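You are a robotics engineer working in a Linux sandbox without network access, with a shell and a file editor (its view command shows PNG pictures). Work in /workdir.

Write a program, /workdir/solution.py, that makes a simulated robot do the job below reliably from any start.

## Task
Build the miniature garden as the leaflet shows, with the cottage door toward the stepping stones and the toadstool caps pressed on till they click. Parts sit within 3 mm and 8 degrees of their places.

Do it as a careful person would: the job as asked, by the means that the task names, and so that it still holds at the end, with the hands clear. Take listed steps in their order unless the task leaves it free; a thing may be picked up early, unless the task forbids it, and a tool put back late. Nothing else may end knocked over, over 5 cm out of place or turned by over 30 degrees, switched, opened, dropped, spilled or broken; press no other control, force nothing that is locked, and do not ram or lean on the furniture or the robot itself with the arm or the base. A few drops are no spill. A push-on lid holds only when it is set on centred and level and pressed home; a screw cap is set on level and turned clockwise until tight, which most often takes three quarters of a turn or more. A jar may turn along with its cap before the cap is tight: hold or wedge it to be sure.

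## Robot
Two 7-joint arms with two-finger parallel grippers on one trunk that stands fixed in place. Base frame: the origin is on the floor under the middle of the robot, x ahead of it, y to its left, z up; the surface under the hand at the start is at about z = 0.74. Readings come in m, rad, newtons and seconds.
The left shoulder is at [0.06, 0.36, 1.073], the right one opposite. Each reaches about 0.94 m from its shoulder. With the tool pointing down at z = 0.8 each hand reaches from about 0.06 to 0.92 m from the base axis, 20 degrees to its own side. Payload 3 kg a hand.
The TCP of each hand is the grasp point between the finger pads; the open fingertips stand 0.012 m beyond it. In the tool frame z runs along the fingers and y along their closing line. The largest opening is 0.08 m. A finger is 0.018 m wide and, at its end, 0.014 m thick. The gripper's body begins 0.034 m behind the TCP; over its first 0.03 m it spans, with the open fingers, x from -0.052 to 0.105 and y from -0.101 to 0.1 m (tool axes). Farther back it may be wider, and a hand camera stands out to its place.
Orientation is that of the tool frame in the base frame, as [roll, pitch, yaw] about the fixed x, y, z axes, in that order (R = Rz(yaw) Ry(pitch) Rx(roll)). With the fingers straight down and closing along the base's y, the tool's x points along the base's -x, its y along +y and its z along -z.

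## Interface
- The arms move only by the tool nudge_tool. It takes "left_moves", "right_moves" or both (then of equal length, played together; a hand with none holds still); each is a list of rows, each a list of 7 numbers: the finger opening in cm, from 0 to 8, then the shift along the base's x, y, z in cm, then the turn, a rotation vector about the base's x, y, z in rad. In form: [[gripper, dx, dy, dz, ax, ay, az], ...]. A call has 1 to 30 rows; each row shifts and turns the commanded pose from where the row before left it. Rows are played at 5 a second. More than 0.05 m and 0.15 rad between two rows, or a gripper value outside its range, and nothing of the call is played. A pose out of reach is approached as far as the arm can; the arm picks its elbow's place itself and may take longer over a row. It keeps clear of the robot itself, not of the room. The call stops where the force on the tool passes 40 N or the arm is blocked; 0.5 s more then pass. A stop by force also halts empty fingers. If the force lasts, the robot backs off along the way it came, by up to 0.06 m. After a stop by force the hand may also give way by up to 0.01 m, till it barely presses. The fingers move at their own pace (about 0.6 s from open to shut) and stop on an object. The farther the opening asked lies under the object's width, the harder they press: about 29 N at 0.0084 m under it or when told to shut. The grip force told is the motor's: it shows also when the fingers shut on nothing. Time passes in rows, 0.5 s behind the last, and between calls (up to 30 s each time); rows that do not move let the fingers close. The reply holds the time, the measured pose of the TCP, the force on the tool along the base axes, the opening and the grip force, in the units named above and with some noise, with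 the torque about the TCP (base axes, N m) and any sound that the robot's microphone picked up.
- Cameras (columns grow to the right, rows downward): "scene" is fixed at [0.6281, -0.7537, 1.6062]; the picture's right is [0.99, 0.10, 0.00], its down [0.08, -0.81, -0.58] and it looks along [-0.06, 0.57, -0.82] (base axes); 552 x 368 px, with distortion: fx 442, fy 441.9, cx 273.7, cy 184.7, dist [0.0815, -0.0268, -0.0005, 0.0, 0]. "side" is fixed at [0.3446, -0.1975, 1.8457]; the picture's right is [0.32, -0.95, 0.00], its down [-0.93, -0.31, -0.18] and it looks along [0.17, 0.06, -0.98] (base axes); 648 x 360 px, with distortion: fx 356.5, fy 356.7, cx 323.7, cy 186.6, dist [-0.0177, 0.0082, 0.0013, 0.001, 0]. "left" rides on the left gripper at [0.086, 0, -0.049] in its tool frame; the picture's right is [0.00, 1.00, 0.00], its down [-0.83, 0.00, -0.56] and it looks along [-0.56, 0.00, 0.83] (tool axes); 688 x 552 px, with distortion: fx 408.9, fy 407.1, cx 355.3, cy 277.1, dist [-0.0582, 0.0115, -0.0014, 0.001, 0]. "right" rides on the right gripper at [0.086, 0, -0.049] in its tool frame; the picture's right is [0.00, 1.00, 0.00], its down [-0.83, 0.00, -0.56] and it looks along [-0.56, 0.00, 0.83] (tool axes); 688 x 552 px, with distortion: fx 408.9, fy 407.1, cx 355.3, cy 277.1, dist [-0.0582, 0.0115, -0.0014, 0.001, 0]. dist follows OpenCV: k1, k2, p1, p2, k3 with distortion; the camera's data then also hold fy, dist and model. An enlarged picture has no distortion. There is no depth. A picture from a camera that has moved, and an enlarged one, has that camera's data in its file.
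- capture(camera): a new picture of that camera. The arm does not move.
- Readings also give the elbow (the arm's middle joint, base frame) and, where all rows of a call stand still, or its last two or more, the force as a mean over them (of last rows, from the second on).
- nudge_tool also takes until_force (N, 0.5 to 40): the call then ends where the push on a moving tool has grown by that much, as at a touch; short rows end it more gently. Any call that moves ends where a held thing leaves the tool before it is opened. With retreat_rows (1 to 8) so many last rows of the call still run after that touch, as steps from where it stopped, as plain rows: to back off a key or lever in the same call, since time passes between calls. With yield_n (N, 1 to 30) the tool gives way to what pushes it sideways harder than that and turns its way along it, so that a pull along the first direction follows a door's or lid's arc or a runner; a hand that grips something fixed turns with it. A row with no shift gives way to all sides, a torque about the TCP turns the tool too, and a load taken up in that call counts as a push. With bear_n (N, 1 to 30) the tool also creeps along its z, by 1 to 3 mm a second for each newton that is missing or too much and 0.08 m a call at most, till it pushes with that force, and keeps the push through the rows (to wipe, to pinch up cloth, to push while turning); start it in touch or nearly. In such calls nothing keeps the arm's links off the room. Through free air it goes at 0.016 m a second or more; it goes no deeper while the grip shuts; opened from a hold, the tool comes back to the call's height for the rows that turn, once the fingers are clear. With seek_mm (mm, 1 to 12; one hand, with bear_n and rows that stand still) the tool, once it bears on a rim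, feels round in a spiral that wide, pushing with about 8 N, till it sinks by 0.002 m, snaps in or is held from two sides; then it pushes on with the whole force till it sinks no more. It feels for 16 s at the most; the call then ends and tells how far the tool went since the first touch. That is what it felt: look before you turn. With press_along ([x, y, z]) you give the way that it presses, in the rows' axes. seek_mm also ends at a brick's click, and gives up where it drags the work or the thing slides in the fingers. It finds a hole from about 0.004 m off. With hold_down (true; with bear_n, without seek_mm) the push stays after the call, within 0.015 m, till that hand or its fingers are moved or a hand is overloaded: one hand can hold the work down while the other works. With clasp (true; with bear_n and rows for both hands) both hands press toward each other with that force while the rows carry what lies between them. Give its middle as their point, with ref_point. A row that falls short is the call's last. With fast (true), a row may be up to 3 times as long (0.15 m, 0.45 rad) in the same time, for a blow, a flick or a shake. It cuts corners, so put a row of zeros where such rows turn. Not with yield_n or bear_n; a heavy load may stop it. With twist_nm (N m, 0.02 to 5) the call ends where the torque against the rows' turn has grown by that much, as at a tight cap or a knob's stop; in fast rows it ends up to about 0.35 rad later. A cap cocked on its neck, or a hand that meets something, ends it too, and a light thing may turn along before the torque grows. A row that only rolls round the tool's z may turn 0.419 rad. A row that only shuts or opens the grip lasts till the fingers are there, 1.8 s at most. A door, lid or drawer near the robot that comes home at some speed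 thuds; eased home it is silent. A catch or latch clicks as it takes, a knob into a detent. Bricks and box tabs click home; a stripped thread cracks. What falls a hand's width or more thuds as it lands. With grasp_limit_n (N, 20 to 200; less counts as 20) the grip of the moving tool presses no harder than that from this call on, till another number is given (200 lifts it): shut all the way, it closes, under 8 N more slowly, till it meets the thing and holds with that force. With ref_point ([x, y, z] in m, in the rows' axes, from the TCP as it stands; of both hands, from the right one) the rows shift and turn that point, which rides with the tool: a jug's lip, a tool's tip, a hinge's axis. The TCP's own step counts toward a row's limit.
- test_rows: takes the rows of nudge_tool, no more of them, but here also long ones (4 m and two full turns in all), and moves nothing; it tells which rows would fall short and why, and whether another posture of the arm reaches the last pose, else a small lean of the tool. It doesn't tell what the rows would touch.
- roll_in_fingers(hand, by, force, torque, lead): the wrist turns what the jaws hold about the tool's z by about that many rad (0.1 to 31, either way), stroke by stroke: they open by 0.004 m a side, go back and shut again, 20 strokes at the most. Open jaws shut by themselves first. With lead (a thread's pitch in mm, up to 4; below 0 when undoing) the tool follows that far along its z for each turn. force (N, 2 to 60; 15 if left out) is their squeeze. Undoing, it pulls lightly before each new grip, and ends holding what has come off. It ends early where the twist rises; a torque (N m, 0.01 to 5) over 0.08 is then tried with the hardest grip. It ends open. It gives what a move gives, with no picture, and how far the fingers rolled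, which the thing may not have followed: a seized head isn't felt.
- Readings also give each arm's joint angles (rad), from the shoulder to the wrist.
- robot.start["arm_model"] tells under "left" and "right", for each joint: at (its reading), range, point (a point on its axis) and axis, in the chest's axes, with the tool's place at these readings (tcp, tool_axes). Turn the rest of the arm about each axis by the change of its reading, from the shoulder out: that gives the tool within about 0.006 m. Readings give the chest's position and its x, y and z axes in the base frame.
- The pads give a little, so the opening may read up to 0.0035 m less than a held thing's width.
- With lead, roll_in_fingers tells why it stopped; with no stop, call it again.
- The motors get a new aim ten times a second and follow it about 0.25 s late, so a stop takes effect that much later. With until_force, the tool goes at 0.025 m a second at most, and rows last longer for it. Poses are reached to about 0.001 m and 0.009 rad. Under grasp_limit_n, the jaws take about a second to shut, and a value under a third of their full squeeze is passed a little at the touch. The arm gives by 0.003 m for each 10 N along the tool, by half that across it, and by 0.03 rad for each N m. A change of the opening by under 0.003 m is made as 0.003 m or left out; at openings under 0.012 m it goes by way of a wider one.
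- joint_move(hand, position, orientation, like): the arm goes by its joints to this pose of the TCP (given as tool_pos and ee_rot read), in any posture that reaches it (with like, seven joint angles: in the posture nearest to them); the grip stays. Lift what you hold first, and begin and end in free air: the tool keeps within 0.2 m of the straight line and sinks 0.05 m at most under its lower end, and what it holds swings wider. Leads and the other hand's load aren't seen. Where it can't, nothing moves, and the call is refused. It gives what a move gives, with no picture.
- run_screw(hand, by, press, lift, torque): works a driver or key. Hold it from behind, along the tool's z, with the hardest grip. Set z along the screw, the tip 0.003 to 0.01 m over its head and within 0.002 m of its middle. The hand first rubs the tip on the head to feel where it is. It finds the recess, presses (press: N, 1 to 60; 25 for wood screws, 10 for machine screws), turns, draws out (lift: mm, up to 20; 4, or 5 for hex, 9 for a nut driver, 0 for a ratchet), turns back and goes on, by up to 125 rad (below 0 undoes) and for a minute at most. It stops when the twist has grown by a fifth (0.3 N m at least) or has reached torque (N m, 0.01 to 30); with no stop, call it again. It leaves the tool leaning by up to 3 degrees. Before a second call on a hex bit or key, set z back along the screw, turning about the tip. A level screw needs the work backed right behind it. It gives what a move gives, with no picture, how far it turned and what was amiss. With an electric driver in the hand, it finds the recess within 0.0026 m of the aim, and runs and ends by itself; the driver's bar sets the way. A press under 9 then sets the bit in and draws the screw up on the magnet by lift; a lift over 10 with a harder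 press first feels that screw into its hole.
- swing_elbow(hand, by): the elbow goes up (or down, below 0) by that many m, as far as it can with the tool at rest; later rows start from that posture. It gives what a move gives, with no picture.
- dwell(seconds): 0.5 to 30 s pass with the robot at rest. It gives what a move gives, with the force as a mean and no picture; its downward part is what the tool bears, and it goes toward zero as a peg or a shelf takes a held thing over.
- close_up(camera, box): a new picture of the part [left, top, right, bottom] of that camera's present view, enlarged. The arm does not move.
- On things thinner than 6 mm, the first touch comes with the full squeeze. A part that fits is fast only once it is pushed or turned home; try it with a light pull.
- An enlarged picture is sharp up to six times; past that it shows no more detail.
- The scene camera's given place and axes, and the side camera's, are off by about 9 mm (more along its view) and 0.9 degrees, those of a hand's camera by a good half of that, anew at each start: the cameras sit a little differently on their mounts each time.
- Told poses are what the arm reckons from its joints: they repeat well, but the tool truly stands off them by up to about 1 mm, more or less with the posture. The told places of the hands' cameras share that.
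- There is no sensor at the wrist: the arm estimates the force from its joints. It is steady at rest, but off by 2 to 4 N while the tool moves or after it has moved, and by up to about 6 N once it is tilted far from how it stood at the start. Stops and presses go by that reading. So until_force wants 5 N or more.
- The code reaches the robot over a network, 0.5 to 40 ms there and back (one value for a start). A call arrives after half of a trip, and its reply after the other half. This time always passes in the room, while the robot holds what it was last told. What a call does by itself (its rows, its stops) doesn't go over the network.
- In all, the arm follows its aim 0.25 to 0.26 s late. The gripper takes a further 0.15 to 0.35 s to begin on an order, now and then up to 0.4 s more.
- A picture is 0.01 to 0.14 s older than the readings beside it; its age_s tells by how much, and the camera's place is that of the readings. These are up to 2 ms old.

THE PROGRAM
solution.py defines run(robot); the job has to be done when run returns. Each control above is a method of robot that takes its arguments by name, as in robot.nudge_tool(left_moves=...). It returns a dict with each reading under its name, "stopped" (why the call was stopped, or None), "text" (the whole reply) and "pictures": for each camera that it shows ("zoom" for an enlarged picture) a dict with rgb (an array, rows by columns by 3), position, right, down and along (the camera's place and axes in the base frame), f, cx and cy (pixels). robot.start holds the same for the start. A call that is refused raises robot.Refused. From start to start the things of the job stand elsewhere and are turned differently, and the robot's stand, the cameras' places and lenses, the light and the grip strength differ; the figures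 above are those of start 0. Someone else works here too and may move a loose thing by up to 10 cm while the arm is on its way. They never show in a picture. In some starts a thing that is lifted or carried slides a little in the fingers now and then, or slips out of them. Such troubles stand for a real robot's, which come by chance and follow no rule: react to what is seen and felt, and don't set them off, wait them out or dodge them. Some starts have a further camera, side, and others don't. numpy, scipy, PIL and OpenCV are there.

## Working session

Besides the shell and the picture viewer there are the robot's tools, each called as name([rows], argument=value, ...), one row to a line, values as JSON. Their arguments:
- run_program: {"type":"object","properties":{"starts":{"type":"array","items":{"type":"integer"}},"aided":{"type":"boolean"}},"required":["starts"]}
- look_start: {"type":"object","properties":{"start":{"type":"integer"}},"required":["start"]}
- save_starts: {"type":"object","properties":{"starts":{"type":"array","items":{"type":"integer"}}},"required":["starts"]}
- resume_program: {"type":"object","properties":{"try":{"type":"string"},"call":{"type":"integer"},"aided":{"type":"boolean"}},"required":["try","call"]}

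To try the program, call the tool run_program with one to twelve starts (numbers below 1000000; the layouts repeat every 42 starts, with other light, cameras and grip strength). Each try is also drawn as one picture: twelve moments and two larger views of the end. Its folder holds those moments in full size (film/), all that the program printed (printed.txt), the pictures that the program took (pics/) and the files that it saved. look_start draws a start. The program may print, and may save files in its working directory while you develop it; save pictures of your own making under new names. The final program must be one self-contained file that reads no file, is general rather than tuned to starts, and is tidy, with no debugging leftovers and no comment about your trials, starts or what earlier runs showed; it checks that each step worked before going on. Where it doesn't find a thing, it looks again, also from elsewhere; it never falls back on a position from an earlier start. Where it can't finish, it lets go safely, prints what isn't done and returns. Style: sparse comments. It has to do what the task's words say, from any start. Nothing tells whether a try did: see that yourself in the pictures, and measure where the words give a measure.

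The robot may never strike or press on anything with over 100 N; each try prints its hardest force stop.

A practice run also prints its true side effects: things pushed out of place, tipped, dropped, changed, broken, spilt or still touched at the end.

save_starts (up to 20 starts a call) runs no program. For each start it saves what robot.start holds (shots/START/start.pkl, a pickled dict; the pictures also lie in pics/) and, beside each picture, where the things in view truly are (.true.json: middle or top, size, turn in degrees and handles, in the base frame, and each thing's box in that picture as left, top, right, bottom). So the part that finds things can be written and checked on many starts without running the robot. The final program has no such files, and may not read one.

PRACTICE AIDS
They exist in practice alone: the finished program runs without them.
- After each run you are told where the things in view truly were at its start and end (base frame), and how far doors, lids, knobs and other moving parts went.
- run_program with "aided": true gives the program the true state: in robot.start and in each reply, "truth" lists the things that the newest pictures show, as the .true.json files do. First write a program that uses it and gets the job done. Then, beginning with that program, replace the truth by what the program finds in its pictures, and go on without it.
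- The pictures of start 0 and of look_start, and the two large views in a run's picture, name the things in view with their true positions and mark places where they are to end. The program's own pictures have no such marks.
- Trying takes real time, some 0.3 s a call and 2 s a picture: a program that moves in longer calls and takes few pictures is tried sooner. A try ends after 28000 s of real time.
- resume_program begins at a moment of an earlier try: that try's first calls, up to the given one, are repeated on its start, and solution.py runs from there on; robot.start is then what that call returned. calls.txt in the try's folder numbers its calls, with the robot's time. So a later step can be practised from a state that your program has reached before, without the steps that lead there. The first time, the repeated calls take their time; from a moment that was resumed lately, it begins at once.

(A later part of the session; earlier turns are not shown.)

```bash
cd /workdir; cat src/b_kit.py; cat src/g_world.py
```

```text
# ---------------------------------------------------------------- the kit

LAWN, FLOOR = 17.0, 10.0
HOLES = [(-94, 45), (-92, -15), (58, 22), (104, -20)]
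SLOTS = [(-20, 40, 49, 41), (35, -40, 67, 27), (-88, -66, 57, 13), (92, 66, 57, 13)]
STONES = [(-20, 8), (-26, -8), (-22, -24), (-12, -39)]
BUSHES = [(22, 68, 12), (-41, -69, 12), (108, -64, 15)]


def scalloped(profile, material):
    rings = [(ring(out, z, 12), ring(dent, z, 12, np.pi / 12), z) for out, dent, z in profile]
    return [Solid([p for out, dent, z in rings for p in (out[k], dent[k], dent[k - 1], (0, 0, z))], material)
            for k in range(12)]


def cottage_solids():
    arch = [(-10 + 7 * np.cos(a), 31.3 + 4.5 * np.sin(a)) for a in np.linspace(0, np.pi, 7)]
    solids = [box(pm(24), pm(20), (1, 12), "grey"), box(pm(23), pm(19), (0, 1), "grey"),
              prism([(-17, 12), (-3, 12)] + arch, (-20.6, -20), 1, "door"),
              box(pm(6, 11), (-20.5, -20), (26, 38.5), "yellow")]
    for s in (-1, 1):
        solids += [box(pm(23.95), (s * 19.95, s * 16.4), (12, 51.7), "cream"),
                   box((s * 23.95, s * 20.4), pm(19.95), (12, 51.7), "cream"),
                   box((s * 24, s * 24.5), pm(6), (26, 38.5), "yellow")]
    return solids


def roof_solids():
    gable = [(-25, 7.1), (25, 7.1), (-25, 11), (25, 11), (0, 30.9)]
    solids = [box(pm(20), pm(16), (0, 7.1), "tile")]
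    for s in (-1, 1):
        solids += [prism(gable, (s * 5.75, s * 26.95), 0, "tile"),
                   prism([(s * 25, 7.1), (s * 25, 11), (s * 5.75, 7.1), (s * 5.75, 26.3)], pm(5.75), 0, "tile")]
    return solids


def bridge_solids():
    def rail(x):
        return 33.5 - 6.5 * (x / 27) ** 2

    def deck(x):
        return 20.4 - 9.4 * (x / 33) ** 2

    planks, rails = np.linspace(-33, 33, 10), np.linspace(-28.3, 28.3, 7)
    solids = [box(pm(33), pm(13), (1, 7.5), "blue"), box(pm(32), pm(12), (0, 1), "blue")]
    solids += [prism([(x, deck(x) - d) for x in ends for d in (0, 2.6)], pm(13), 1, "plank")
               for ends in zip(planks, planks[1:])]
    for y in pm(11.5):
        solids += [box(pm(1.45, x), pm(1.45, y), (deck(x) - 1, rail(x)), "rail") for x in (-26, -9, 9, 26)]
        solids += [Solid([(x, y + u, rail(x) + v) for x in ends for u, v, _ in ring(1.55, 0, 10)], "rail")
                   for ends in zip(rails, rails[1:])]
    return solids


def fence_solids():
    solids = [box(pm(28), pm(6), (1, 7.5), "grass"), box(pm(27), pm(5), (0, 1), "grass")]
    solids += [prism([(x - 3, 7.5), (x + 3, 7.5), (x - 3, 33.5), (x + 3, 33.5), (x, 37.4)], pm(1.9), 1, "white")
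               for x in (np.arange(6) - 2.5) * 9.6]
    return solids + [box(pm(24), pm(0.9), pm(1.5, z), "white") for z in (15, 28)]


class Kind:
    """A kind of part.

    period: the turn after which it looks the same (0: round); keyed: whether its turn matters in the garden.
    entry: how far it sinks from first touch to its seat.
    grips: (directions of the closing line in degrees, width, height of the pads, least height of the fingertips,
    shifts across, penalty).
    """

    def __init__(self, name, solids, period, keyed, entry, grips):
        self.name, self.shape, self.keyed, self.entry, self.grips = name, Shape(solids), keyed, entry, grips
        self.period = rad(period)
        self.cloud = skin(self.shape, 4.0)
        self.span = norm(self.shape.points[:, :2], axis=1).max()
        cells = np.mgrid[tuple(slice(a + 0.7, b, 1.5) for a, b in zip(self.shape.low, self.shape.high))].reshape(3, -1).T
        self.weight = cells[self.shape.distance(cells) < 0].mean(0)
        self.tipping = np.arctan2(self.shape.points[self.shape.points[:, 2] < 0.1, 1].max(), self.weight[2])

    def edges(self, eye):
        return outline(self.shape, eye, 0.8)

    def bounds(self, margin):
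        return np.c_[self.shape.low - margin, self.shape.high + margin]

    def play(self, T, slack):
        """How far a loose part at T may be off in each of its six freedoms, if it is slack mm off along the table."""
        swing = min(slack / self.span, 0.15)
        if tilt_of(T) < 0.01:
            return slack, slack, 0.3, 1e-4, 1e-4, swing if self.period else 1e-4
        return slack, slack, 0.7, 0.03, 0.03, swing

    def turns(self):
        """The turns about its axis with which it may be set in."""
        return np.arange(0, 6.28, self.period if self.keyed else rad(10))

    def rests(self):
        """The poses other than upright in which it can lie on a level floor, its middle over the origin."""
        planes, found = Solid(self.shape.points, "").planes, {}
        for plane in sorted(planes, key=lambda p: -p[:3] @ self.weight - p[3]):
            foot = self.weight - plane[:3] * (plane[:3] @ self.weight + plane[3])
            side = np.arctan2(plane[1], plane[0]) % self.period if self.keyed and abs(plane[2]) < 0.95 else 0
            key = round(np.arccos(-plane[2]) / 0.5), round(side / 0.8) % max(round(self.period / 0.8), 1)
            if key[0] and key not in found and (planes[:, :3] @ foot + planes[:, 3]).max() < 0.05:
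                R = Rotation.align_vectors([-UP], [plane[:3]])[0].as_matrix()
                found[key] = pose((*(-R @ self.shape.middle)[:2], -plane[3]), R)
        return list(found.values())


def skin(shape, spacing):
    """Points spread over the convex hull of a shape."""
    points = [shape.points[ConvexHull(shape.points).vertices]]
    for a, b, c in shape.points[ConvexHull(shape.points).simplices]:
        n = int(max(norm(b - a), norm(c - a), norm(c - b)) / spacing * 2) + 1
        u, v = np.nonzero(np.add.outer(np.arange(n + 1), np.arange(n + 1)) <= n)
        points.append(a + np.outer(u, b - a) / n + np.outer(v, c - a) / n)
    points = np.vstack(points)
    return points[np.unique((points / spacing).round(), axis=0, return_index=True)[1]]


ANY, SQUARE, ACROSS, ALONG = range(0, 360, 10), range(0, 360, 90), (90, 270), (0, 180)
TRUNK = Kind("fir trunk", [lathe([(7, 0), (8, 1), (8, 8), (7.5, 30)], "bark"),
                           lathe([(4, 30), (4, 66), (2.5, 68)], "bark")],
             0, False, 7.5, [(ANY, 8, 41, 32, (0,), 0)])
COTTAGE = Kind("cottage", cottage_solids(), 360, True, 7.5,
               [(ACROSS, 40, 30, 9, (0,), 0), (ALONG, 48, 30, 9, (0,), 0.3),
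                (ACROSS, 40, 41, 9, (0,), 1.5), (ALONG, 48, 43, 9, (0,), 1.5)])
TIER = Kind("lower fir tier", scalloped([(26.9, 25.1, 0), (26.9, 25.1, 8.8), (12, 12, 23.8)], "darkfir")
            + [lathe([(4.5, 23), (4.5, 23.82)], "black")],
            30, False, 38, [(range(15, 360, 30), 52, 10.5, 2, (0,), 0)])
ROOF = Kind("cottage roof", roof_solids(), 180, True, 7,
            [(ALONG, 54, 13, 3, (0,), 0), (ALONG, 54, 19, 3, (0,), 1.5), (ACROSS, 50, 11.5, 3, (0,), 3)])
TOP = Kind("fir top", scalloped([(19.65, 18.5, 0), (19.65, 18.6, 8.3), (10.4, 10.2, 20)], "fir")
           + [lathe([(10.4, 20), (0.1, 41.8)], "fir", 24)],
           30, False, 14, [(range(15, 360, 30), 38, 10.5, 2, (0,), 0)])
CHIMNEY = Kind("chimney", [square([(8.6, 0), (10.6, 1), (10.6, 29.1)], "grey"),
                           square([(14, 29.1), (14, 37.7)], "stone"), lathe([(3.8, 37), (3.8, 37.8)], "black")],
               90, True, 16, [(SQUARE, 14, 28, 19, (0,), 0)])
LAMP = Kind("lamp post", [lathe([(7, 0), (8, 1), (8, 9), (3, 14)], "black"), lathe([(3, 14), (3, 44.5)], "black"),
                          square([(12.6, 44.5), (12.6, 58)], "yellow"), square([(14.9, 58), (2.8, 66)], "black")],
            90, True, 7.5, [(SQUARE, 13, 46, 30, (0,), 0)])
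BRIDGE = Kind("footbridge", bridge_solids(), 180, True, 7.5,
              [(ACROSS, 26, 21, 10, (0,), 0), (ACROSS, 26, 26.5, 10, (0,), 1), (ALONG, 66, 9, 0, (0,), 10)])
FENCE = Kind("picket fence", fence_solids(), 180, True, 7.5,
             [(ACROSS, 4, 19, 10, (0, -19, 19), 0), (ACROSS, 4, 26, 10, (0, -19, 19), 1.5),
              (ALONG, 54, 20, 10, (0,), 3), (ALONG, 54, 25, 10, (0,), 5), (ALONG, 56, 8, -0.5, (0,), 10)])
STEM = Kind("toadstool stem", [lathe([(7, 0), (8, 1), (8, 9)], "cream"), lathe([(8, 9), (8.5, 14.3), (6, 28)], "cream"),
                               lathe([(3, 28), (3, 33), (1.8, 34.8)], "cream")],
            0, False, 7.5, [(ANY, 17, 18.5, 9.5, (0,), 0), (ANY, 16, 2, -12, (0,), 5)])
CAP = Kind("toadstool cap", [lathe([(16, 0), (16, 8.8), (14.2, 12), (11.1, 15.3), (6, 17.6), (0.5, 18.5)], "red")],
           0, False, 7, [(ANY, 32, 10.5, 2, (0,), 0)])

TOADSTOOL = Kind("toadstool", STEM.shape.solids[:2] + [Solid(CAP.shape.points + UP * 28, "red")],
                 0, False, 7.5, [(ANY, 32, 38.5, 30, (0,), 0)])

# The leaflet's order: kind, seat in the base's frame, and the earlier step that it rests on.
# The last two steps take the place of a stem's and a cap's once these have clicked together.
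STEPS = [(TRUNK, (-94, 45, FLOOR), None), (COTTAGE, (-20, 40, FLOOR), None),
         (TIER, (-94, 45, 40), 0), (ROOF, (-20, 40, 55), 1),
         (TOP, (-94, 45, 64), 0), (CHIMNEY, (-20, 40, 70), 3),
         (LAMP, (104, -20, FLOOR), None), (BRIDGE, (35, -40, FLOOR), None),
         (FENCE, (-88, -66, FLOOR), None), (FENCE, (92, 66, FLOOR), None),
         (STEM, (-92, -15, FLOOR), None), (STEM, (58, 22, FLOOR), None),
         (CAP, (-92, -15, 38), 10), (CAP, (58, 22, 38), 11),
         (TOADSTOOL, (-92, -15, FLOOR), None), (TOADSTOOL, (58, 22, FLOOR), None)]

SLAB = Shape([box(pm(130), pm(85), (0, LAWN), "grass")])
SHRUBS = Shape([Solid(np.vstack([ring(r + 1, LAWN, 10), ring(r, LAWN + 7, 10), ring(r / 2, LAWN + 11, 10)]) + (x, y, 0),
                      "grass") for x, y, r in BUSHES])
BASE_CLOUD = np.vstack([ring(r * k, LAWN + h, 10) + (x, y, 0) for x, y, r in BUSHES for k, h in ((1, 1), (0.5, 6))])

# The leaflet's frame: on the table under the middle of its front edge, x pointing behind it.
BOARD = Shape([prism([(0, 5), (4, 2.5), (148.5, 262.2), (152.5, 259.7)], pm(210), 1, "white")])
STAND = Shape([box((2, 200), pm(210), (0, 4), "white"), prism([(4, 4), (200, 4), (120, 205)], pm(8), 1, "white")])
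LEAFLET_CLOUD = np.vstack([skin(Shape([s]), 8.0) for s in BOARD.solids + STAND.solids])


# ---------------------------------------------------------------- what is known of the table

class Part:
    """A part and its pose; step: its place in the leaflet once it sits in the garden; sure: its front is known."""

    def __init__(self, kind, T):
        self.kind, self.T, self.step, self.sure = kind, T, None, kind is not COTTAGE

    def middle(self):
        return carry(self.T, self.kind.shape.middle)

    def around(self, margin):
        return carry(self.T, corners([self.kind.bounds(margin)]))


class World:
    """The table and what stands on it; a part in a hand is not among the parts.

    due: the steps that make up the garden; refuted: parts that were believed to be there, but did not show from close by.
    """

    def __init__(self):
        self.table, self.wall, self.base, self.leaflets = 740.0, np.inf, None, []
        self.mat, self.clutter, self.parts, self.refuted = None, [], [], []
        self.due = [step for step, (kind, _, _) in enumerate(STEPS) if kind is not TOADSTOOL]
        self.surveyed, self.rng = False, np.random.default_rng(0)

    def built(self, step):
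        return next((p for p in self.parts if p.step == step), None)

    def undone(self):
        """The open steps; that of a cap stays open till the cap has clicked."""
        return [step for step in self.due if not self.built(step) or STEPS[step][0] is CAP]

    def join(self, step):
        """Makes one part of the cap of this step and its stem, and returns it."""
        stem = self.built(STEPS[step][2])
        self.parts.remove(self.built(step))
        self.due = [s for s in self.due if s not in (step, stem.step)] + [step + 2]
        stem.kind, stem.step = TOADSTOOL, step + 2
        return stem

    def topmost(self):
        """The built parts that carry no other."""
        built = sorted((p for p in self.parts if p.step is not None), key=lambda p: p.step)
        return list({STEPS[p.step][1][:2]: p for p in built}.values())

    def loose(self, kind=None):
        return [p for p in self.parts if p.step is None and kind in (None, p.kind)]

    def room(self, without=None, blind=0, leeway=0, extra=()):
        """The room for a hand; blind: the height over the table up to which unknown things may reach."""
        clouds = [carry(p.T, p.kind.cloud) for p in self.parts if p is not without]
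        clouds += [*self.clutter, *extra, *(carry(T, LEAFLET_CLOUD) for T in self.leaflets)]
        return Room(self.table + blind, self.wall, np.eye(4) if self.base is None else self.base, clouds, leeway)

    def scenery(self):
        return [(shape, T) for T in self.leaflets for shape in (BOARD, STAND)]

    def hiding(self, without=None):
        shapes = [(p.kind.shape, p.T) for p in self.parts if p is not without]
        return shapes + self.scenery() + [(SLAB, self.base), (SHRUBS, self.base)]

    def over_base(self, points, margin):
        return (abs(carry(inv(self.base), points)[..., :2]) < SLAB.high[:2] + margin).all(-1)

    def hue_share(self, part, views, T):
        return hue_share(views, part.kind, T, self.hiding(part))

    def refit(self, part, views, spread):
        """Corrects a part's pose if enough of its edges show; returns their share, lessened where its colour is wrong."""
        about = part.middle() if part.step is None else part.T[:3, 3]
        T, share = fit(views, part.kind.edges, part.T, about, part.kind.shape.radius, spread, others=self.hiding(part))
        share *= min(0.5 + 1.25 * self.hue_share(part, views, T), 1)
        note("refit", part.kind.name, T[:3, 3], T[:3, 3] - part.T[:3, 3], deg(turn_of(T @ inv(part.T))), share, views=views, part=(part.kind, T))
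        if share > 0.45:
            part.T = T
        return share

    def fit_base(self, views, spread, about, guess):
        built = [p for p in self.parts if p.step is not None]
        edges = lawn_edges([STEPS[p.step][1][:2] for p in built])
        riders = [(p.kind.shape, guess @ inv(self.base) @ p.T) for p in built]
        T, share = fit(views, edges, guess, about, 130, spread, others=[*riders, (SHRUBS, guess)])
        note("base", carry(T @ inv(self.base), about) - about, deg(wrap(yaw_of(T) - yaw_of(self.base))), share, views=views, edges=(edges, T))
        return T if share > 0.33 else None

    def refit_base(self, views, spread, about, guess=None):
        """Corrects the base's pose, with all that sits on it; returns whether it was found."""
        T = self.fit_base(views, spread, about, self.base if guess is None else guess)
        if T is not None:
            for part in self.parts:
                if part.step is not None:
                    part.T = T @ inv(self.base) @ part.T
            self.base = T
        return T is not None

    def align(self, views, about):
        """Corrects the pose of views taken from one place, so that the base in the first lies just where it is known to be."""
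        T = self.fit_base(views[:1], (0.7, 0.7, 0.7, 1e-4, 1e-4, 0.003), about, self.base)
        for view in views if T is not None else ():
            view.T = self.base @ inv(T) @ view.T

    def seat(self, step):
        """Where the part of a step belongs: on the base, or on the part that carries it."""
        _, seat, on = STEPS[step]
        if on is None:
            return self.base @ pose(seat)
        support = self.built(on)
        yaw = yaw_of(support.T if support.kind.keyed else self.base)
        return pose(carry(support.T, np.subtract(seat, STEPS[on][1])), yaw=yaw)

    def in_place(self, part):
        kind, seat, _ = STEPS[part.step]
        off = inv(self.base @ pose(seat)) @ part.T
        askew = abs(wrap(yaw_of(off), kind.period)) if kind.keyed else 0
        return norm(off[:2, 3]) < 2.8 and abs(off[2, 3]) < 2.8 and max(tilt_of(off), askew) < rad(7)

    def study(self, views):
        """Surveys of the views in which the leaflets and the garden count as background."""
        behind = self.scenery() + [(p.kind.shape, p.T) for p in self.parts if p.step is not None]
        surveys = [Survey(v, self.table, Ground.holds(self.mat, v.on_level(v.pixels(), self.table)) & ~v.covered(behind, 2))
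                   for v in views]
        for s in surveys:
            lawn = s.view.covered([(SLAB, self.base), (SHRUBS, self.base)], 3)
            s.odd[lawn] *= np.clip(1 - 3 * match(s.colour[lawn], *COLOURS["lawn"]), 0, 1)
        return surveys

    def take_stock(self, surveys, wanted, fallen, least=1.0):
        """Forgets loose parts that have gone from where they were, and looks for those that are wanted."""
        for part in self.loose():
            near = best_views(surveys, part.middle(), 3)
            if len(near) > 1 and likeness(near, part.kind, part.T, Ground.shifts(4, 2)).max() < 0.42:
                note("gone", part.kind.name, part.T[:3, 3])
                self.parts.remove(part)
        for s in surveys:
            s.odd[s.view.covered([(p.kind.shape, p.T) for p in self.loose()], 1)] = 0
        for kind in (TOADSTOOL, CAP, ROOF, TIER, TOP, BRIDGE, TRUNK, FENCE, COTTAGE, LAMP, STEM, CHIMNEY):
            missing, doubtful = wanted.count(kind) - sum(p.kind is kind for p in self.parts), []
            for score, T in self.sightings(surveys, kind, fallen) if missing > 0 else ():
                note("sighting", kind.name, T[:3, 3], deg(yaw_of(T)), deg(tilt_of(T)), score)
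                doubtful.append((score, T))
                if score > (1.4 if fallen else 1.25):
                    missing -= self.admit(kind, T)
                if not missing:
                    break
            if fallen and missing > 0:
                leaning = [loosen(surveys, kind, T, self.rng) for _, T in sorted(doubtful, key=lambda found: -found[0])[:4]]
                doubtful += [(score - 0.15, T) for score, T in leaning]
            for score, T in sorted(doubtful, key=lambda found: -found[0]):
                if missing > 0 and score > (least if len(surveys) > 4 or not self.was_refuted(Part(kind, T)) else 1.25):
                    note("doubtful", kind.name, T[:3, 3], deg(tilt_of(T)), score)
                    missing -= self.admit(kind, T)

    def was_refuted(self, part):
        return sum(p.kind is part.kind and norm(p.middle() - part.middle()) < 20 for p in self.refuted)

    def sightings(self, surveys, kind, fallen):
        upright, on_base = [np.eye(4)], self.over_base(Ground.level(0), 0)
        ways = [(upright + kind.rests(), 0, self.mat & ~on_base), (upright + kind.rests(), LAWN, on_base)]
        for rests, height, allowed in ways if fallen else [(upright, 0, self.mat & ~on_base)]:
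            for part in self.parts:
                allowed = allowed & (norm(Ground.XY - part.middle()[:2], axis=2) > 0.8 * part.kind.span)
            floor = self.table + height
            for xy in spots(surveys, kind, floor + np.mean([carry(T, kind.shape.middle)[2] for T in rests]), allowed):
                score, T = examine(surveys, kind, rests, np.r_[xy, floor])
                if score > 0.7 and self.vacant(Part(kind, T)):
                    yield score, T

    def vacant(self, part):
        return all(norm(p.middle() - part.middle()) > 0.5 * (p.kind.span + part.kind.span) for p in self.parts)

    def admit(self, kind, T):
        """Adds a part unless another one fills its place."""
        part = Part(kind, T)
        free = self.vacant(part)
        if free:
            self.parts.append(part)
            self.clutter = [c for c in self.clutter if norm(c[:, :2] - part.middle()[:2], axis=1).mean() > kind.span + 15]
        return free

    def map_clutter(self, surveys):
        for s in surveys:
            s.known &= ~s.view.covered(self.hiding(), 4)
        inner = binary_erosion(self.mat, iterations=5)
        self.clutter = find_clutter(surveys, self.table, inner & ~self.over_base(Ground.level(0), 5))

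    def clearings(self, kind, room):
        """Free places on the table where a part may be set down, those in easy reach of both arms first."""
        places = Ground.level(self.table)[::10, ::10][binary_erosion(self.mat, iterations=20)[::10, ::10]]
        free = np.minimum(cKDTree(room.cloud[:, :2]).query(places[:, :2])[0] - kind.span, 70)
        cost = norm(places[:, :2] - (520, 0), axis=1) - 5 * free
        usable = (free > 20) & ~self.over_base(places, kind.span + 20)
        return places[usable][np.argsort(cost[usable])]
```

```bash
cd /workdir; cat src/a_geom.py; cat src/d_arm.py
```

```text
"""Builds the miniature garden. All lengths are in mm; poses are 4 x 4 matrices in the robot's base frame."""
import collections
import contextlib
import itertools

import cv2
import numpy as np
from scipy.ndimage import binary_erosion, binary_opening, label, maximum_filter1d
from scipy.spatial import ConvexHull, cKDTree
from scipy.spatial.transform import Rotation

rad, deg, norm = np.radians, np.degrees, np.linalg.norm
UP = np.array([0.0, 0.0, 1.0])


# ---------------------------------------------------------------- geometry

def turn(vector):
    return Rotation.from_rotvec(np.array(vector, float)).as_matrix()


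def turn_of(matrix):
    return Rotation.from_matrix(matrix[:3, :3]).as_rotvec()


def pose(place=(0, 0, 0), rot=None, yaw=0.0):
    T = np.eye(4)
    T[:3, :3] = turn(UP * yaw) if rot is None else rot
    T[:3, 3] = place
    return T


def inv(T):
    return pose(-T[:3, :3].T @ T[:3, 3], T[:3, :3].T)


def carry(T, points):
    return np.asarray(points, float) @ T[:3, :3].T + T[:3, 3]


def shifted(T, by):
    return pose(T[:3, 3] + by, T[:3, :3])


def twisted(T, twist, about):
    R = turn(twist[3:])
    return pose(about + R @ (T[:3, 3] - about) + twist[:3], R @ T[:3, :3])


def yaw_of(T):
    return np.arctan2(T[1, 0] - T[0, 1], T[0, 0] + T[1, 1])


def tilt_of(T):
    return np.arccos(np.clip(T[2, 2], -1, 1))


def wrap(angle, period=2 * np.pi):
    return (angle + period / 2) % period - period / 2


def unit(v):
    return v / np.maximum(norm(v, axis=-1, keepdims=True), 1e-12)


class Solid:
    """A convex body of one material."""

    def __init__(self, points, material):
        self.points, self.material = np.array(points, float), material
        hull = ConvexHull(self.points)
        eq = hull.equations
        self.planes = eq[np.unique(eq.round(4), axis=0, return_index=True)[1]]
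        a, k = np.nonzero(hull.neighbors > np.arange(len(eq))[:, None])
        b = hull.neighbors[a, k]
        ends = np.c_[hull.simplices[a, (k + 1) % 3], hull.simplices[a, (k + 2) % 3]]
        bent = (eq[a, :3] * eq[b, :3]).sum(1) < 0.99999
        self.ends, self.sides = ends[bent], np.stack([eq[a[bent]], eq[b[bent]]], 1)


class Shape:
    """A rigid thing made of convex solids."""

    def __init__(self, solids):
        self.solids = solids
        self.points = np.vstack([s.points for s in solids])
        self.low, self.high = self.points.min(0), self.points.max(0)
        self.middle = (self.low + self.high) / 2
        self.radius = norm(self.points - self.middle, axis=1).max()
        self.planes = np.vstack([s.planes for s in solids])
        self.first = np.cumsum([0] + [len(s.planes) for s in solids[:-1]])
        offsets = np.cumsum([0] + [len(s.points) for s in solids[:-1]])
        self.ends = np.vstack([s.ends + o for s, o in zip(solids, offsets)])
        self.sides = np.vstack([s.sides for s in solids])
        self.materials = np.array([s.material for s in solids])

    def cast(self, origin, rays):
        """Depth, solid and normal where unit rays first meet the shape."""
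        depth, solid, normal = np.full(len(rays), np.inf), np.full(len(rays), -1), np.zeros((len(rays), 3))
        near = np.nonzero(norm(np.cross(rays, self.middle - origin), axis=1) < self.radius)[0]
        if len(near):
            slope = rays[near] @ self.planes[:, :3].T
            t = -(self.planes[:, :3] @ origin + self.planes[:, 3]) / np.where(abs(slope) < 1e-9, 1e-9, slope)
            entry = np.where(slope < -1e-9, t, -np.inf)
            enter = np.maximum.reduceat(entry, self.first, axis=1)
            leave = np.minimum.reduceat(np.where(slope < -1e-9, np.inf, t), self.first, axis=1)
            enter[(enter > leave) | (enter < 0)] = np.inf
            depth[near] = enter.min(1)
            met = np.isfinite(depth[near])
            solid[near[met]] = enter[met].argmin(1)
            normal[near[met]] = self.planes[(entry[met] == depth[near[met], None]).argmax(1), :3]
        return depth, solid, normal

    def distance(self, points):
        """A lower bound of the points' distances from the shape, negative inside."""
        return np.maximum.reduceat(points @ self.planes[:, :3].T + self.planes[:, 3], self.first, axis=1).min(1)


def box(xs, ys, zs, material):
    return Solid(list(itertools.product(xs, ys, zs)), material)


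def pm(half, middle=0.0):
    return middle - half, middle + half


def ring(r, z, n=32, phase=0.0):
    a = phase + np.arange(n) * 2 * np.pi / n
    return np.c_[r * np.cos(a), r * np.sin(a), np.full(n, z)]


def lathe(profile, material, n=32, phase=0.0):
    return Solid(np.vstack([ring(r, z, n, phase) for r, z in profile]), material)


def square(profile, material):
    return lathe([(w / np.sqrt(2), z) for w, z in profile], material, 4, np.pi / 4)


def prism(outline, span, axis, material):
    return Solid([np.insert(np.array(p, float), axis, s) for p in outline for s in span], material)


# ---------------------------------------------------------------- arms

DOWN = np.diag([-1.0, 1.0, -1.0])
LENS = pose((86, 0, -49), np.array([[0, 1, 0], [-0.8273, 0, -0.5618], [-0.5618, 0, 0.8273]]).T)
LENS[:3, :3] = Rotation.from_matrix(LENS[:3, :3]).as_matrix()
PAD_AHEAD = 3.6
# Boxes in the right tool's frame (x, y, z ranges); a finger's y counts outward from its pad's face.
FINGER = np.array([[pm(9), (0, 14), (-5, 12)], [pm(10), (8, 21), (-14, -5)], [pm(10.5), (13, 26.5), (-34, -14)]])
BODY = np.array([[pm(21), pm(103), (-60, -34)], [pm(27), pm(105), (-128, -60)], [(-53, -20), pm(18), (-81, -43)],
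                 [(78, 112), pm(14), (-81, -46)], [(20, 85), pm(7), (-98, -66)],
                 [pm(46), pm(33), (-260, -90)], [pm(33), pm(46), (-260, -90)], [pm(30), (-92, 0), (-158, -110)]])


def hand_rot(yaw, pitch=0.0, roll=0.0):
    """Fingers down, turned by yaw; pitch swings them about their closing line, toward the camera's side if above 0."""
    return turn(UP * yaw) @ turn((roll, 0, 0)) @ turn((0, pitch, 0)) @ DOWN


def corners(boxes):
    return np.array([p for b in boxes for p in itertools.product(*b)], float)


def box_distance(points, boxes):
    best = np.full(points[0].shape, np.inf, np.float32)
    for b in np.asarray(boxes, np.float32):
        squared = sum(np.maximum(abs(p - (lo + hi) / 2) - (hi - lo) / 2, 0) ** 2 for p, (lo, hi) in zip(points, b))
        np.minimum(best, squared, out=best)
    return np.sqrt(best)


def hand_distance(points, opening, boxes):
    """The least distance of points in the tool's frame from the fingers and the boxes."""
    x, y, z = points.T.astype(np.float32)
    return min(box_distance((x, y, z), boxes).min(), box_distance((x, abs(y) - np.float32(opening / 2), z), FINGER).min())


def hand_cloud(opening, boxes):
    """Points spread over the fingers and the boxes."""
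    finger = FINGER + [[0], [opening / 2], [0]]
    pieces = [(b, 3.0) for b in (*finger, *finger * [[1], [-1], [1]])] + [(b, 8.0) for b in boxes]
    return np.vstack([skin(Shape([box(*b, "")]), spacing) for b, spacing in pieces])


def fingertips(tools, opening):
    """The corners of both fingertips, for each tool pose."""
    tools = np.array(tools)
    tips = corners([[pm(8), (0, 14), (-5, 12)]]) + np.multiply.outer(np.broadcast_to(opening, len(tools)), [[0, 0.5, 0]])
    return np.hstack([tips, tips * (1, -1, 1)]) @ tools[:, :3, :3].transpose(0, 2, 1) + tools[:, None, :3, 3]


def fingers_shape(opening, swell=0.0):
    half, solids = opening / 2, []
    for s in (-1, 1):
        solids += [box(pm(9 + swell), (s * (half - swell), s * (half + 14.5 + swell)), (-5.5 - swell, 12.3 + swell), "black"),
                   prism([(s * (half + y), z) for y, z in ((7 - swell, -4), (15 + swell, -4), (19 - swell, -23),
                                                           (27 + swell, -23))], pm(10.5 + swell), 0, "white"),
                   box(pm(10.5 + swell), (s * (half + 13 - swell), s * (half + 27 + swell)), (-36, -22), "white")]
    return Shape(solids)


class Chain:
    """The kinematics of one arm, for many poses at once."""

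    def __init__(self, model, chest):
        self.rest, self.limits = np.array(model["at"]), np.array(model["range"])
        self.points = carry(chest, np.array(model["point"]) * 1000)
        self.axes = unit(np.array(model["axis"])) @ chest[:3, :3].T
        axes = Rotation.from_matrix(np.array(model["tool_axes"]).T).as_matrix()
        self.tool = chest @ pose(np.array(model["tcp"]) * 1000, axes)
        self.shoulder, self.sense = self.points[0], np.sign(self.axes[0, 2])
        self.body = np.sort(BODY * [[1], [self.sense], [1]])

    def forward(self, q):
        R, t = np.tile(np.eye(3), (len(q), 1, 1)), np.zeros((len(q), 3))
        points, axes = [], []
        for point, axis, angle in zip(self.points, self.axes, (q - self.rest).T):
            points.append(R @ point + t)
            axes.append(R @ axis)
            R = R @ turn(np.outer(angle, axis))
            t = points[-1] - R @ point
        return R @ self.tool[:3, :3], R @ self.tool[:3, 3] + t, np.stack(points, 1), np.stack(axes, 1)

    def split(self, tools):
        """Bearing from the shoulder, lean of the tool, and its turn as the last joint would have to make it."""
        wrist = tools[:, :3, 3] - 210 * tools[:, :3, 2] - self.shoulder
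        bearing = np.arctan2(wrist[:, 1], wrist[:, 0])
        z = tools[:, :3, 2]
        lean = unit(np.cross(-UP, z)) * np.arccos(np.clip(-z[:, 2:], -1, 1))
        x = np.einsum("nji,nj->ni", turn(lean), tools[:, :3, 0])
        middle = bearing - self.sense * self.limits[6].mean()
        return bearing, lean, middle + wrap(np.arctan2(-x[:, 1], -x[:, 0]) - middle)

    def solve(self, tools):
        """Joint angles with the elbow up, and how far they stay from the limits and from a straight elbow or wrist."""
        bearing, _, yaw = self.split(tools)
        q = np.tile([0, 0.4, 0, 1.8, 0, 0.9, 0], (len(tools), 1))
        q[:, 0], q[:, 6] = self.sense * bearing, self.sense * (bearing - yaw)
        ease = np.array([1, 1, 0.15, 1, 1, 1, 1])
        for _ in range(25):
            R, p, points, axes = self.forward(q)
            miss = np.c_[(tools[:, :3, 3] - p) / 300, Rotation.from_matrix(tools[:, :3, :3] @ R.transpose(0, 2, 1)).as_rotvec()]
            J = np.concatenate([np.cross(axes, p[:, None] - points) / 300, axes], 2) * ease[:, None]
            step = ease * (J @ np.linalg.solve(J.transpose(0, 2, 1) @ J + 1e-3 * np.eye(6), miss[..., None]))[..., 0]
            q += step / np.maximum(1, abs(step).max(1, keepdims=True) / 0.4)
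            q[:, 3] = np.maximum(q[:, 3], 0.5)
        slack = np.minimum(q - self.limits[:, 0], self.limits[:, 1] - q).min(1) - 0.08
        slack = np.min([slack, q[:, 3] - 0.58, 2 * (q[:, 5] * np.cos(q[:, 4]) - 0.12)], axis=0)
        return q, np.where(norm(miss, axis=1) < 0.004, slack, -1)

    def balls(self, q):
        """Centres of the balls, 55 mm in radius, that cover the wrist and the forearm."""
        _, _, points, axes = self.forward(q)
        wrist, elbow, side = points[:, 5], points[:, 3], axes[:, 5]
        along = [wrist + (elbow - wrist) * k for k in (0, 0.2, 0.4)]
        return np.stack([*(p + s * side for p in along for s in (0, 65 * self.sense)), elbow, (wrist + elbow) / 2], 1)

    def between(self, a, b, spacing, angle):
        """Poses from a (left out) to b, turning the way round that the last joint allows."""
        _, lean, yaw = self.split(np.array([a, b]))
        swing = abs(yaw[1] - yaw[0]) + norm(lean[1] - lean[0])
        n = int(max(norm(b[:3, 3] - a[:3, 3]) / spacing, swing / angle)) + 1
        return [pose(a[:3, 3] + k * (b[:3, 3] - a[:3, 3]),
                     turn(lean[0] + k * (lean[1] - lean[0])) @ hand_rot(yaw[0] + k * (yaw[1] - yaw[0])))
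                for k in np.arange(1, n + 1) / n]


class Mishap(Exception):
    """Something is not as planned; the step is begun again. where: a place that needs a fresh look."""

    def __init__(self, what, where=None):
        super().__init__(what)
        self.where = where


class Impasse(Exception):
    """The job cannot be finished."""


class Arm:
    """One arm with its hand and camera.

    aim is the commanded pose, tool the measured one, trail the way by which it came from free air; held is the pose
    of the part in the tool's frame, lens that of the camera as it is told, and mount takes it to the true one;
    offset takes what the arm tells into the frame that both arms share; tint is the mat's colour in this camera.
    """

    def __init__(self, robot, side):
        start = robot.start
        chest = pose(np.array(start["chest position"]) * 1000, np.array(start["chest axes"]).T)
        self.robot, self.side, self.sign = robot, side, 1 if side == "left" else -1
        self.chain = Chain(start["arm_model"][side], chest)
        self.rest = pose((600, 560 * self.sign, 1100), hand_rot(0))
        self.lens, self.mount, self.offset, self.bias, self.gaps = LENS, np.eye(4), np.zeros(3), np.zeros(3), []
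        self.part, self.grasp, self.held, self.attitude = None, None, None, None
        self.grip, self.heard, self.misses, self.tint = 80.0, "", 0, np.zeros(3)
        self.read(start)
        self.aim, self.trail = self.tool, []

    def read(self, reply):
        rot = Rotation.from_euler("xyz", reply[self.side + "_ee_rot"]).as_matrix()
        self.tool = pose(np.array(reply[self.side + "_tool_pos"]) * 1000 + self.bias, rot)
        self.opening = reply[self.side + "_opening"] * 1000
        self.force = np.array(reply[self.side + "_ft_force"])
        self.joints = np.array(reply[self.side + "_joint angles"])
        self.elbow = np.array(reply[self.side + "_elbow"]) * 1000
        self.heard += str(reply.get("heard", ""))

    def bearing(self, place):
        return np.arctan2(*(place - self.chain.shoulder)[1::-1])

    def rebias(self, by):
        self.bias, self.tool, self.aim = self.bias + by, shifted(self.tool, by), shifted(self.aim, by)

    def reconcile(self, camera):
        """Splits the gaps between the told places of camera and tool into a bias of the readings and a shift of the lens."""
        gap = camera[:3, 3] - (self.tool @ LENS)[:3, 3] + self.bias - self.offset
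        self.gaps.append(np.c_[np.eye(3), camera[:3, :3], gap])
        rows = np.vstack([*self.gaps, 0.1 * np.eye(6, 7)])
        self.rebias(np.linalg.lstsq(rows[:, :6], rows[:, 6], rcond=None)[0][:3] + self.offset - self.bias)
        self.lens = inv(self.tool) @ camera

    def play(self, poses, grip=None, **options):
        """Moves through the poses, one row each; returns why it was stopped, or None."""
        self.grip = self.grip if grip is None else grip
        for first in range(0, len(poses), 30):
            way = [self.aim, *poses[first:first + 30]]
            rows = [[self.grip / 10, *(b[:3, 3] - a[:3, 3]) / 10, *turn_of(b @ inv(a))] for a, b in zip(way, way[1:])]
            reply = self.robot.nudge_tool(**{self.side + "_moves": np.array(rows).tolist()}, **options)
            self.read(reply)
            self.aim = way[-1]
            if reply["stopped"] or norm(self.aim[:3, 3] - self.tool[:3, 3]) > 14 + norm(self.force) / 2:
                note("stopped", reply["stopped"], self.force, self.opening)
                self.aim = self.tool
                return reply["stopped"] or "fell short"
        return None

    def settle(self):
        """Takes part of what is left between aim and tool in free air as drift of the aim."""
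        gap = np.r_[self.tool[:3, 3] - self.aim[:3, 3], turn_of(self.tool @ inv(self.aim))]
        self.aim = twisted(self.aim, gap * (0.3 if norm(gap[:3]) < 2 else 1), self.aim[:3, 3])

    def raise_elbow(self):
        """Brings the arm back toward the posture for which its way is planned."""
        q, _ = self.chain.solve(self.tool[None])
        if norm(self.chain.forward(q)[2][0, 3] - self.elbow) > 70:
            note("swing", self.joints, q[0])
            self.read(self.robot.swing_elbow(hand=self.side, by=0.2))
            self.aim = self.tool
            self.play([self.aim] * 2)

    def line(self, *goals, step=12, grip=None, **options):
        poses, last = [], self.aim
        for goal in goals:
            poses += [last] * bool(poses) + self.chain.between(last, goal, step, 0.06)
            last = goal
        return self.play(poses + [last] * (not options), grip, **options)

    def glide(self, *goals, **options):
        stopped = self.line(*goals, **options)
        if stopped:
            raise Mishap(f"the {self.side} arm was stopped: {stopped}", self.tool[:3, 3])
        self.settle()

    def enter(self, goal, grip=None):
        """Goes on into a narrow place."""
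        self.glide(goal, step=12 if grip else 5, grip=grip, **({} if grip else {"until_force": 10}))
        self.trail.append(goal)

    def bear(self, goal, force, step=2):
        """Goes toward the goal till the hand pushes with the force."""
        stopped = self.line(goal, step=step, until_force=force)
        if self.part is not None and (self.opening < 1.5 or "left the tool" in str(stopped)):
            raise Mishap(f"the {self.part.kind.name} left the hand")

    def press(self, tool, force):
        """Pushes straight down at a tool pose, harder and harder, till something snaps or the force is reached."""
        for _ in range(7):
            if "snap" in self.heard or self.force[2] > force:
                break
            drift = (self.tool[:3, 3] - tool[:3, 3]) * (1, 1, 0)
            self.bear(shifted(self.aim, -0.6 * drift - UP * np.clip((force - self.force[2]) / 3, 2, 5)), 20, 1.5)
            note("press", self.tool[:3, 3] - tool[:3, 3], self.force, self.heard)

    def set_grip(self, grip):
        return self.play([self.aim] * 5, grip)

    def load(self):
        """The box in the tool's frame that the held part fills."""
        if self.part is None:
            return None
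        points = carry(self.held, self.part.kind.cloud)
        return np.c_[points.min(0), points.max(0)]

    def cloud(self):
        """Points spread over the hand, its load and the forearm."""
        boxes = self.chain.body if self.part is None else [*self.chain.body, self.load()]
        sphere = np.vstack([ring(55 * np.cos(a), 55 * np.sin(a), 16) for a in np.linspace(-1.4, 1.4, 8)])
        balls = self.chain.balls(self.joints[None])[0]
        return np.vstack([carry(self.tool, hand_cloud(self.opening, boxes)), *(balls[:, None] + sphere)])

    def parked(self):
        return norm(self.aim - self.rest) < 20

    def look(self, points=None):
        """A picture from the hand's camera, enlarged round the points if there are any."""
        if points is None:
            picture = self.robot.capture(camera=self.side)["pictures"][self.side]
        else:
            whole = View(self.robot.start["pictures"][self.side])
            whole.T = self.tool @ self.lens @ self.mount
            pixels = np.clip(whole.project(points), 0, whole.size)
            half = whole.size / 2 * np.clip((np.ptp(pixels, axis=0) / whole.size).max() * 1.1, 0.17, 1)
            middle = np.clip((pixels.min(0) + pixels.max(0)) / 2, half, whole.size - half)
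            frame = np.r_[middle - half, middle + half].astype(int).tolist()
            picture = self.robot.close_up(camera=self.side, box=frame)["pictures"]["zoom"]
        view = View(picture, self.mount, self.offset)
        self.reconcile(view.told)
        view.tool, view.tint = self.tool, self.tint
        view.blockers = [(fingers_shape(max(self.opening, 0), 1.0 if self.mount[:3, 3].any() else 5.0), view.tool)]
        if self.part is not None:
            view.blockers.append((self.part.kind.shape, view.tool @ self.held))
        return view

    def find_load(self):
        """Sees how the part sits between the fingers, where it may have slid and swung; returns whether it was found."""
        kind, now = self.part.kind, self.tool @ self.held
        around = carry(now, corners([kind.bounds(4)]))
        view, unmoved = self.look(around), [(0, 0, aside) for aside in (0, -1.2, 1.2)]
        share, held = self.fit_load(view, unmoved, 1)
        if share < 0.86:
            view = self.look(np.vstack([carry(now, corners([kind.bounds(12)])), around - UP * 28]))
            guesses = itertools.product((0, 8, 16, 24), (0, -0.25, 0.25, -0.5, 0.5, -0.8, 0.8), [0])
            near, far = self.fit_load(view, unmoved, 1), self.fit_load(view, guesses, 2)
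            share, held = far if far[0] > max(near[0] + 0.03, 0.72) else near
        T = view.tool @ held
        note("held", held[:3, 3] - self.held[:3, 3], deg(turn_of(held @ inv(self.held))), "tilt", deg(tilt_of(T)), share, views=[view], part=(kind, T))
        if share > 0.65:
            self.held = held
        return share > 0.65

    def fit_load(self, view, guesses, slack):
        """The best fit, as share and pose in the tool's frame, from guesses of the part's slide, swing and shift aside."""
        kind, pads, results = self.part.kind, carry(view.tool, (0, 0, PAD_AHEAD)), []
        spread = np.array([1.5 * slack, 0.5, slack, 0.01, 0.04 * slack, 0.015])
        del view.blockers[1:]
        for slide, swing, aside in guesses:
            T = twisted(shifted(view.tool @ self.held, -UP * slide), np.kron((aside, swing), view.tool[:3, 1]), pads)
            T, share = fit([view], kind.edges, T, pads, kind.shape.radius, spread, view.tool[:3, :3])
            results.append((share, inv(view.tool) @ T))
            if share > 0.92:
                break
        return max(results, key=lambda result: result[0])
```

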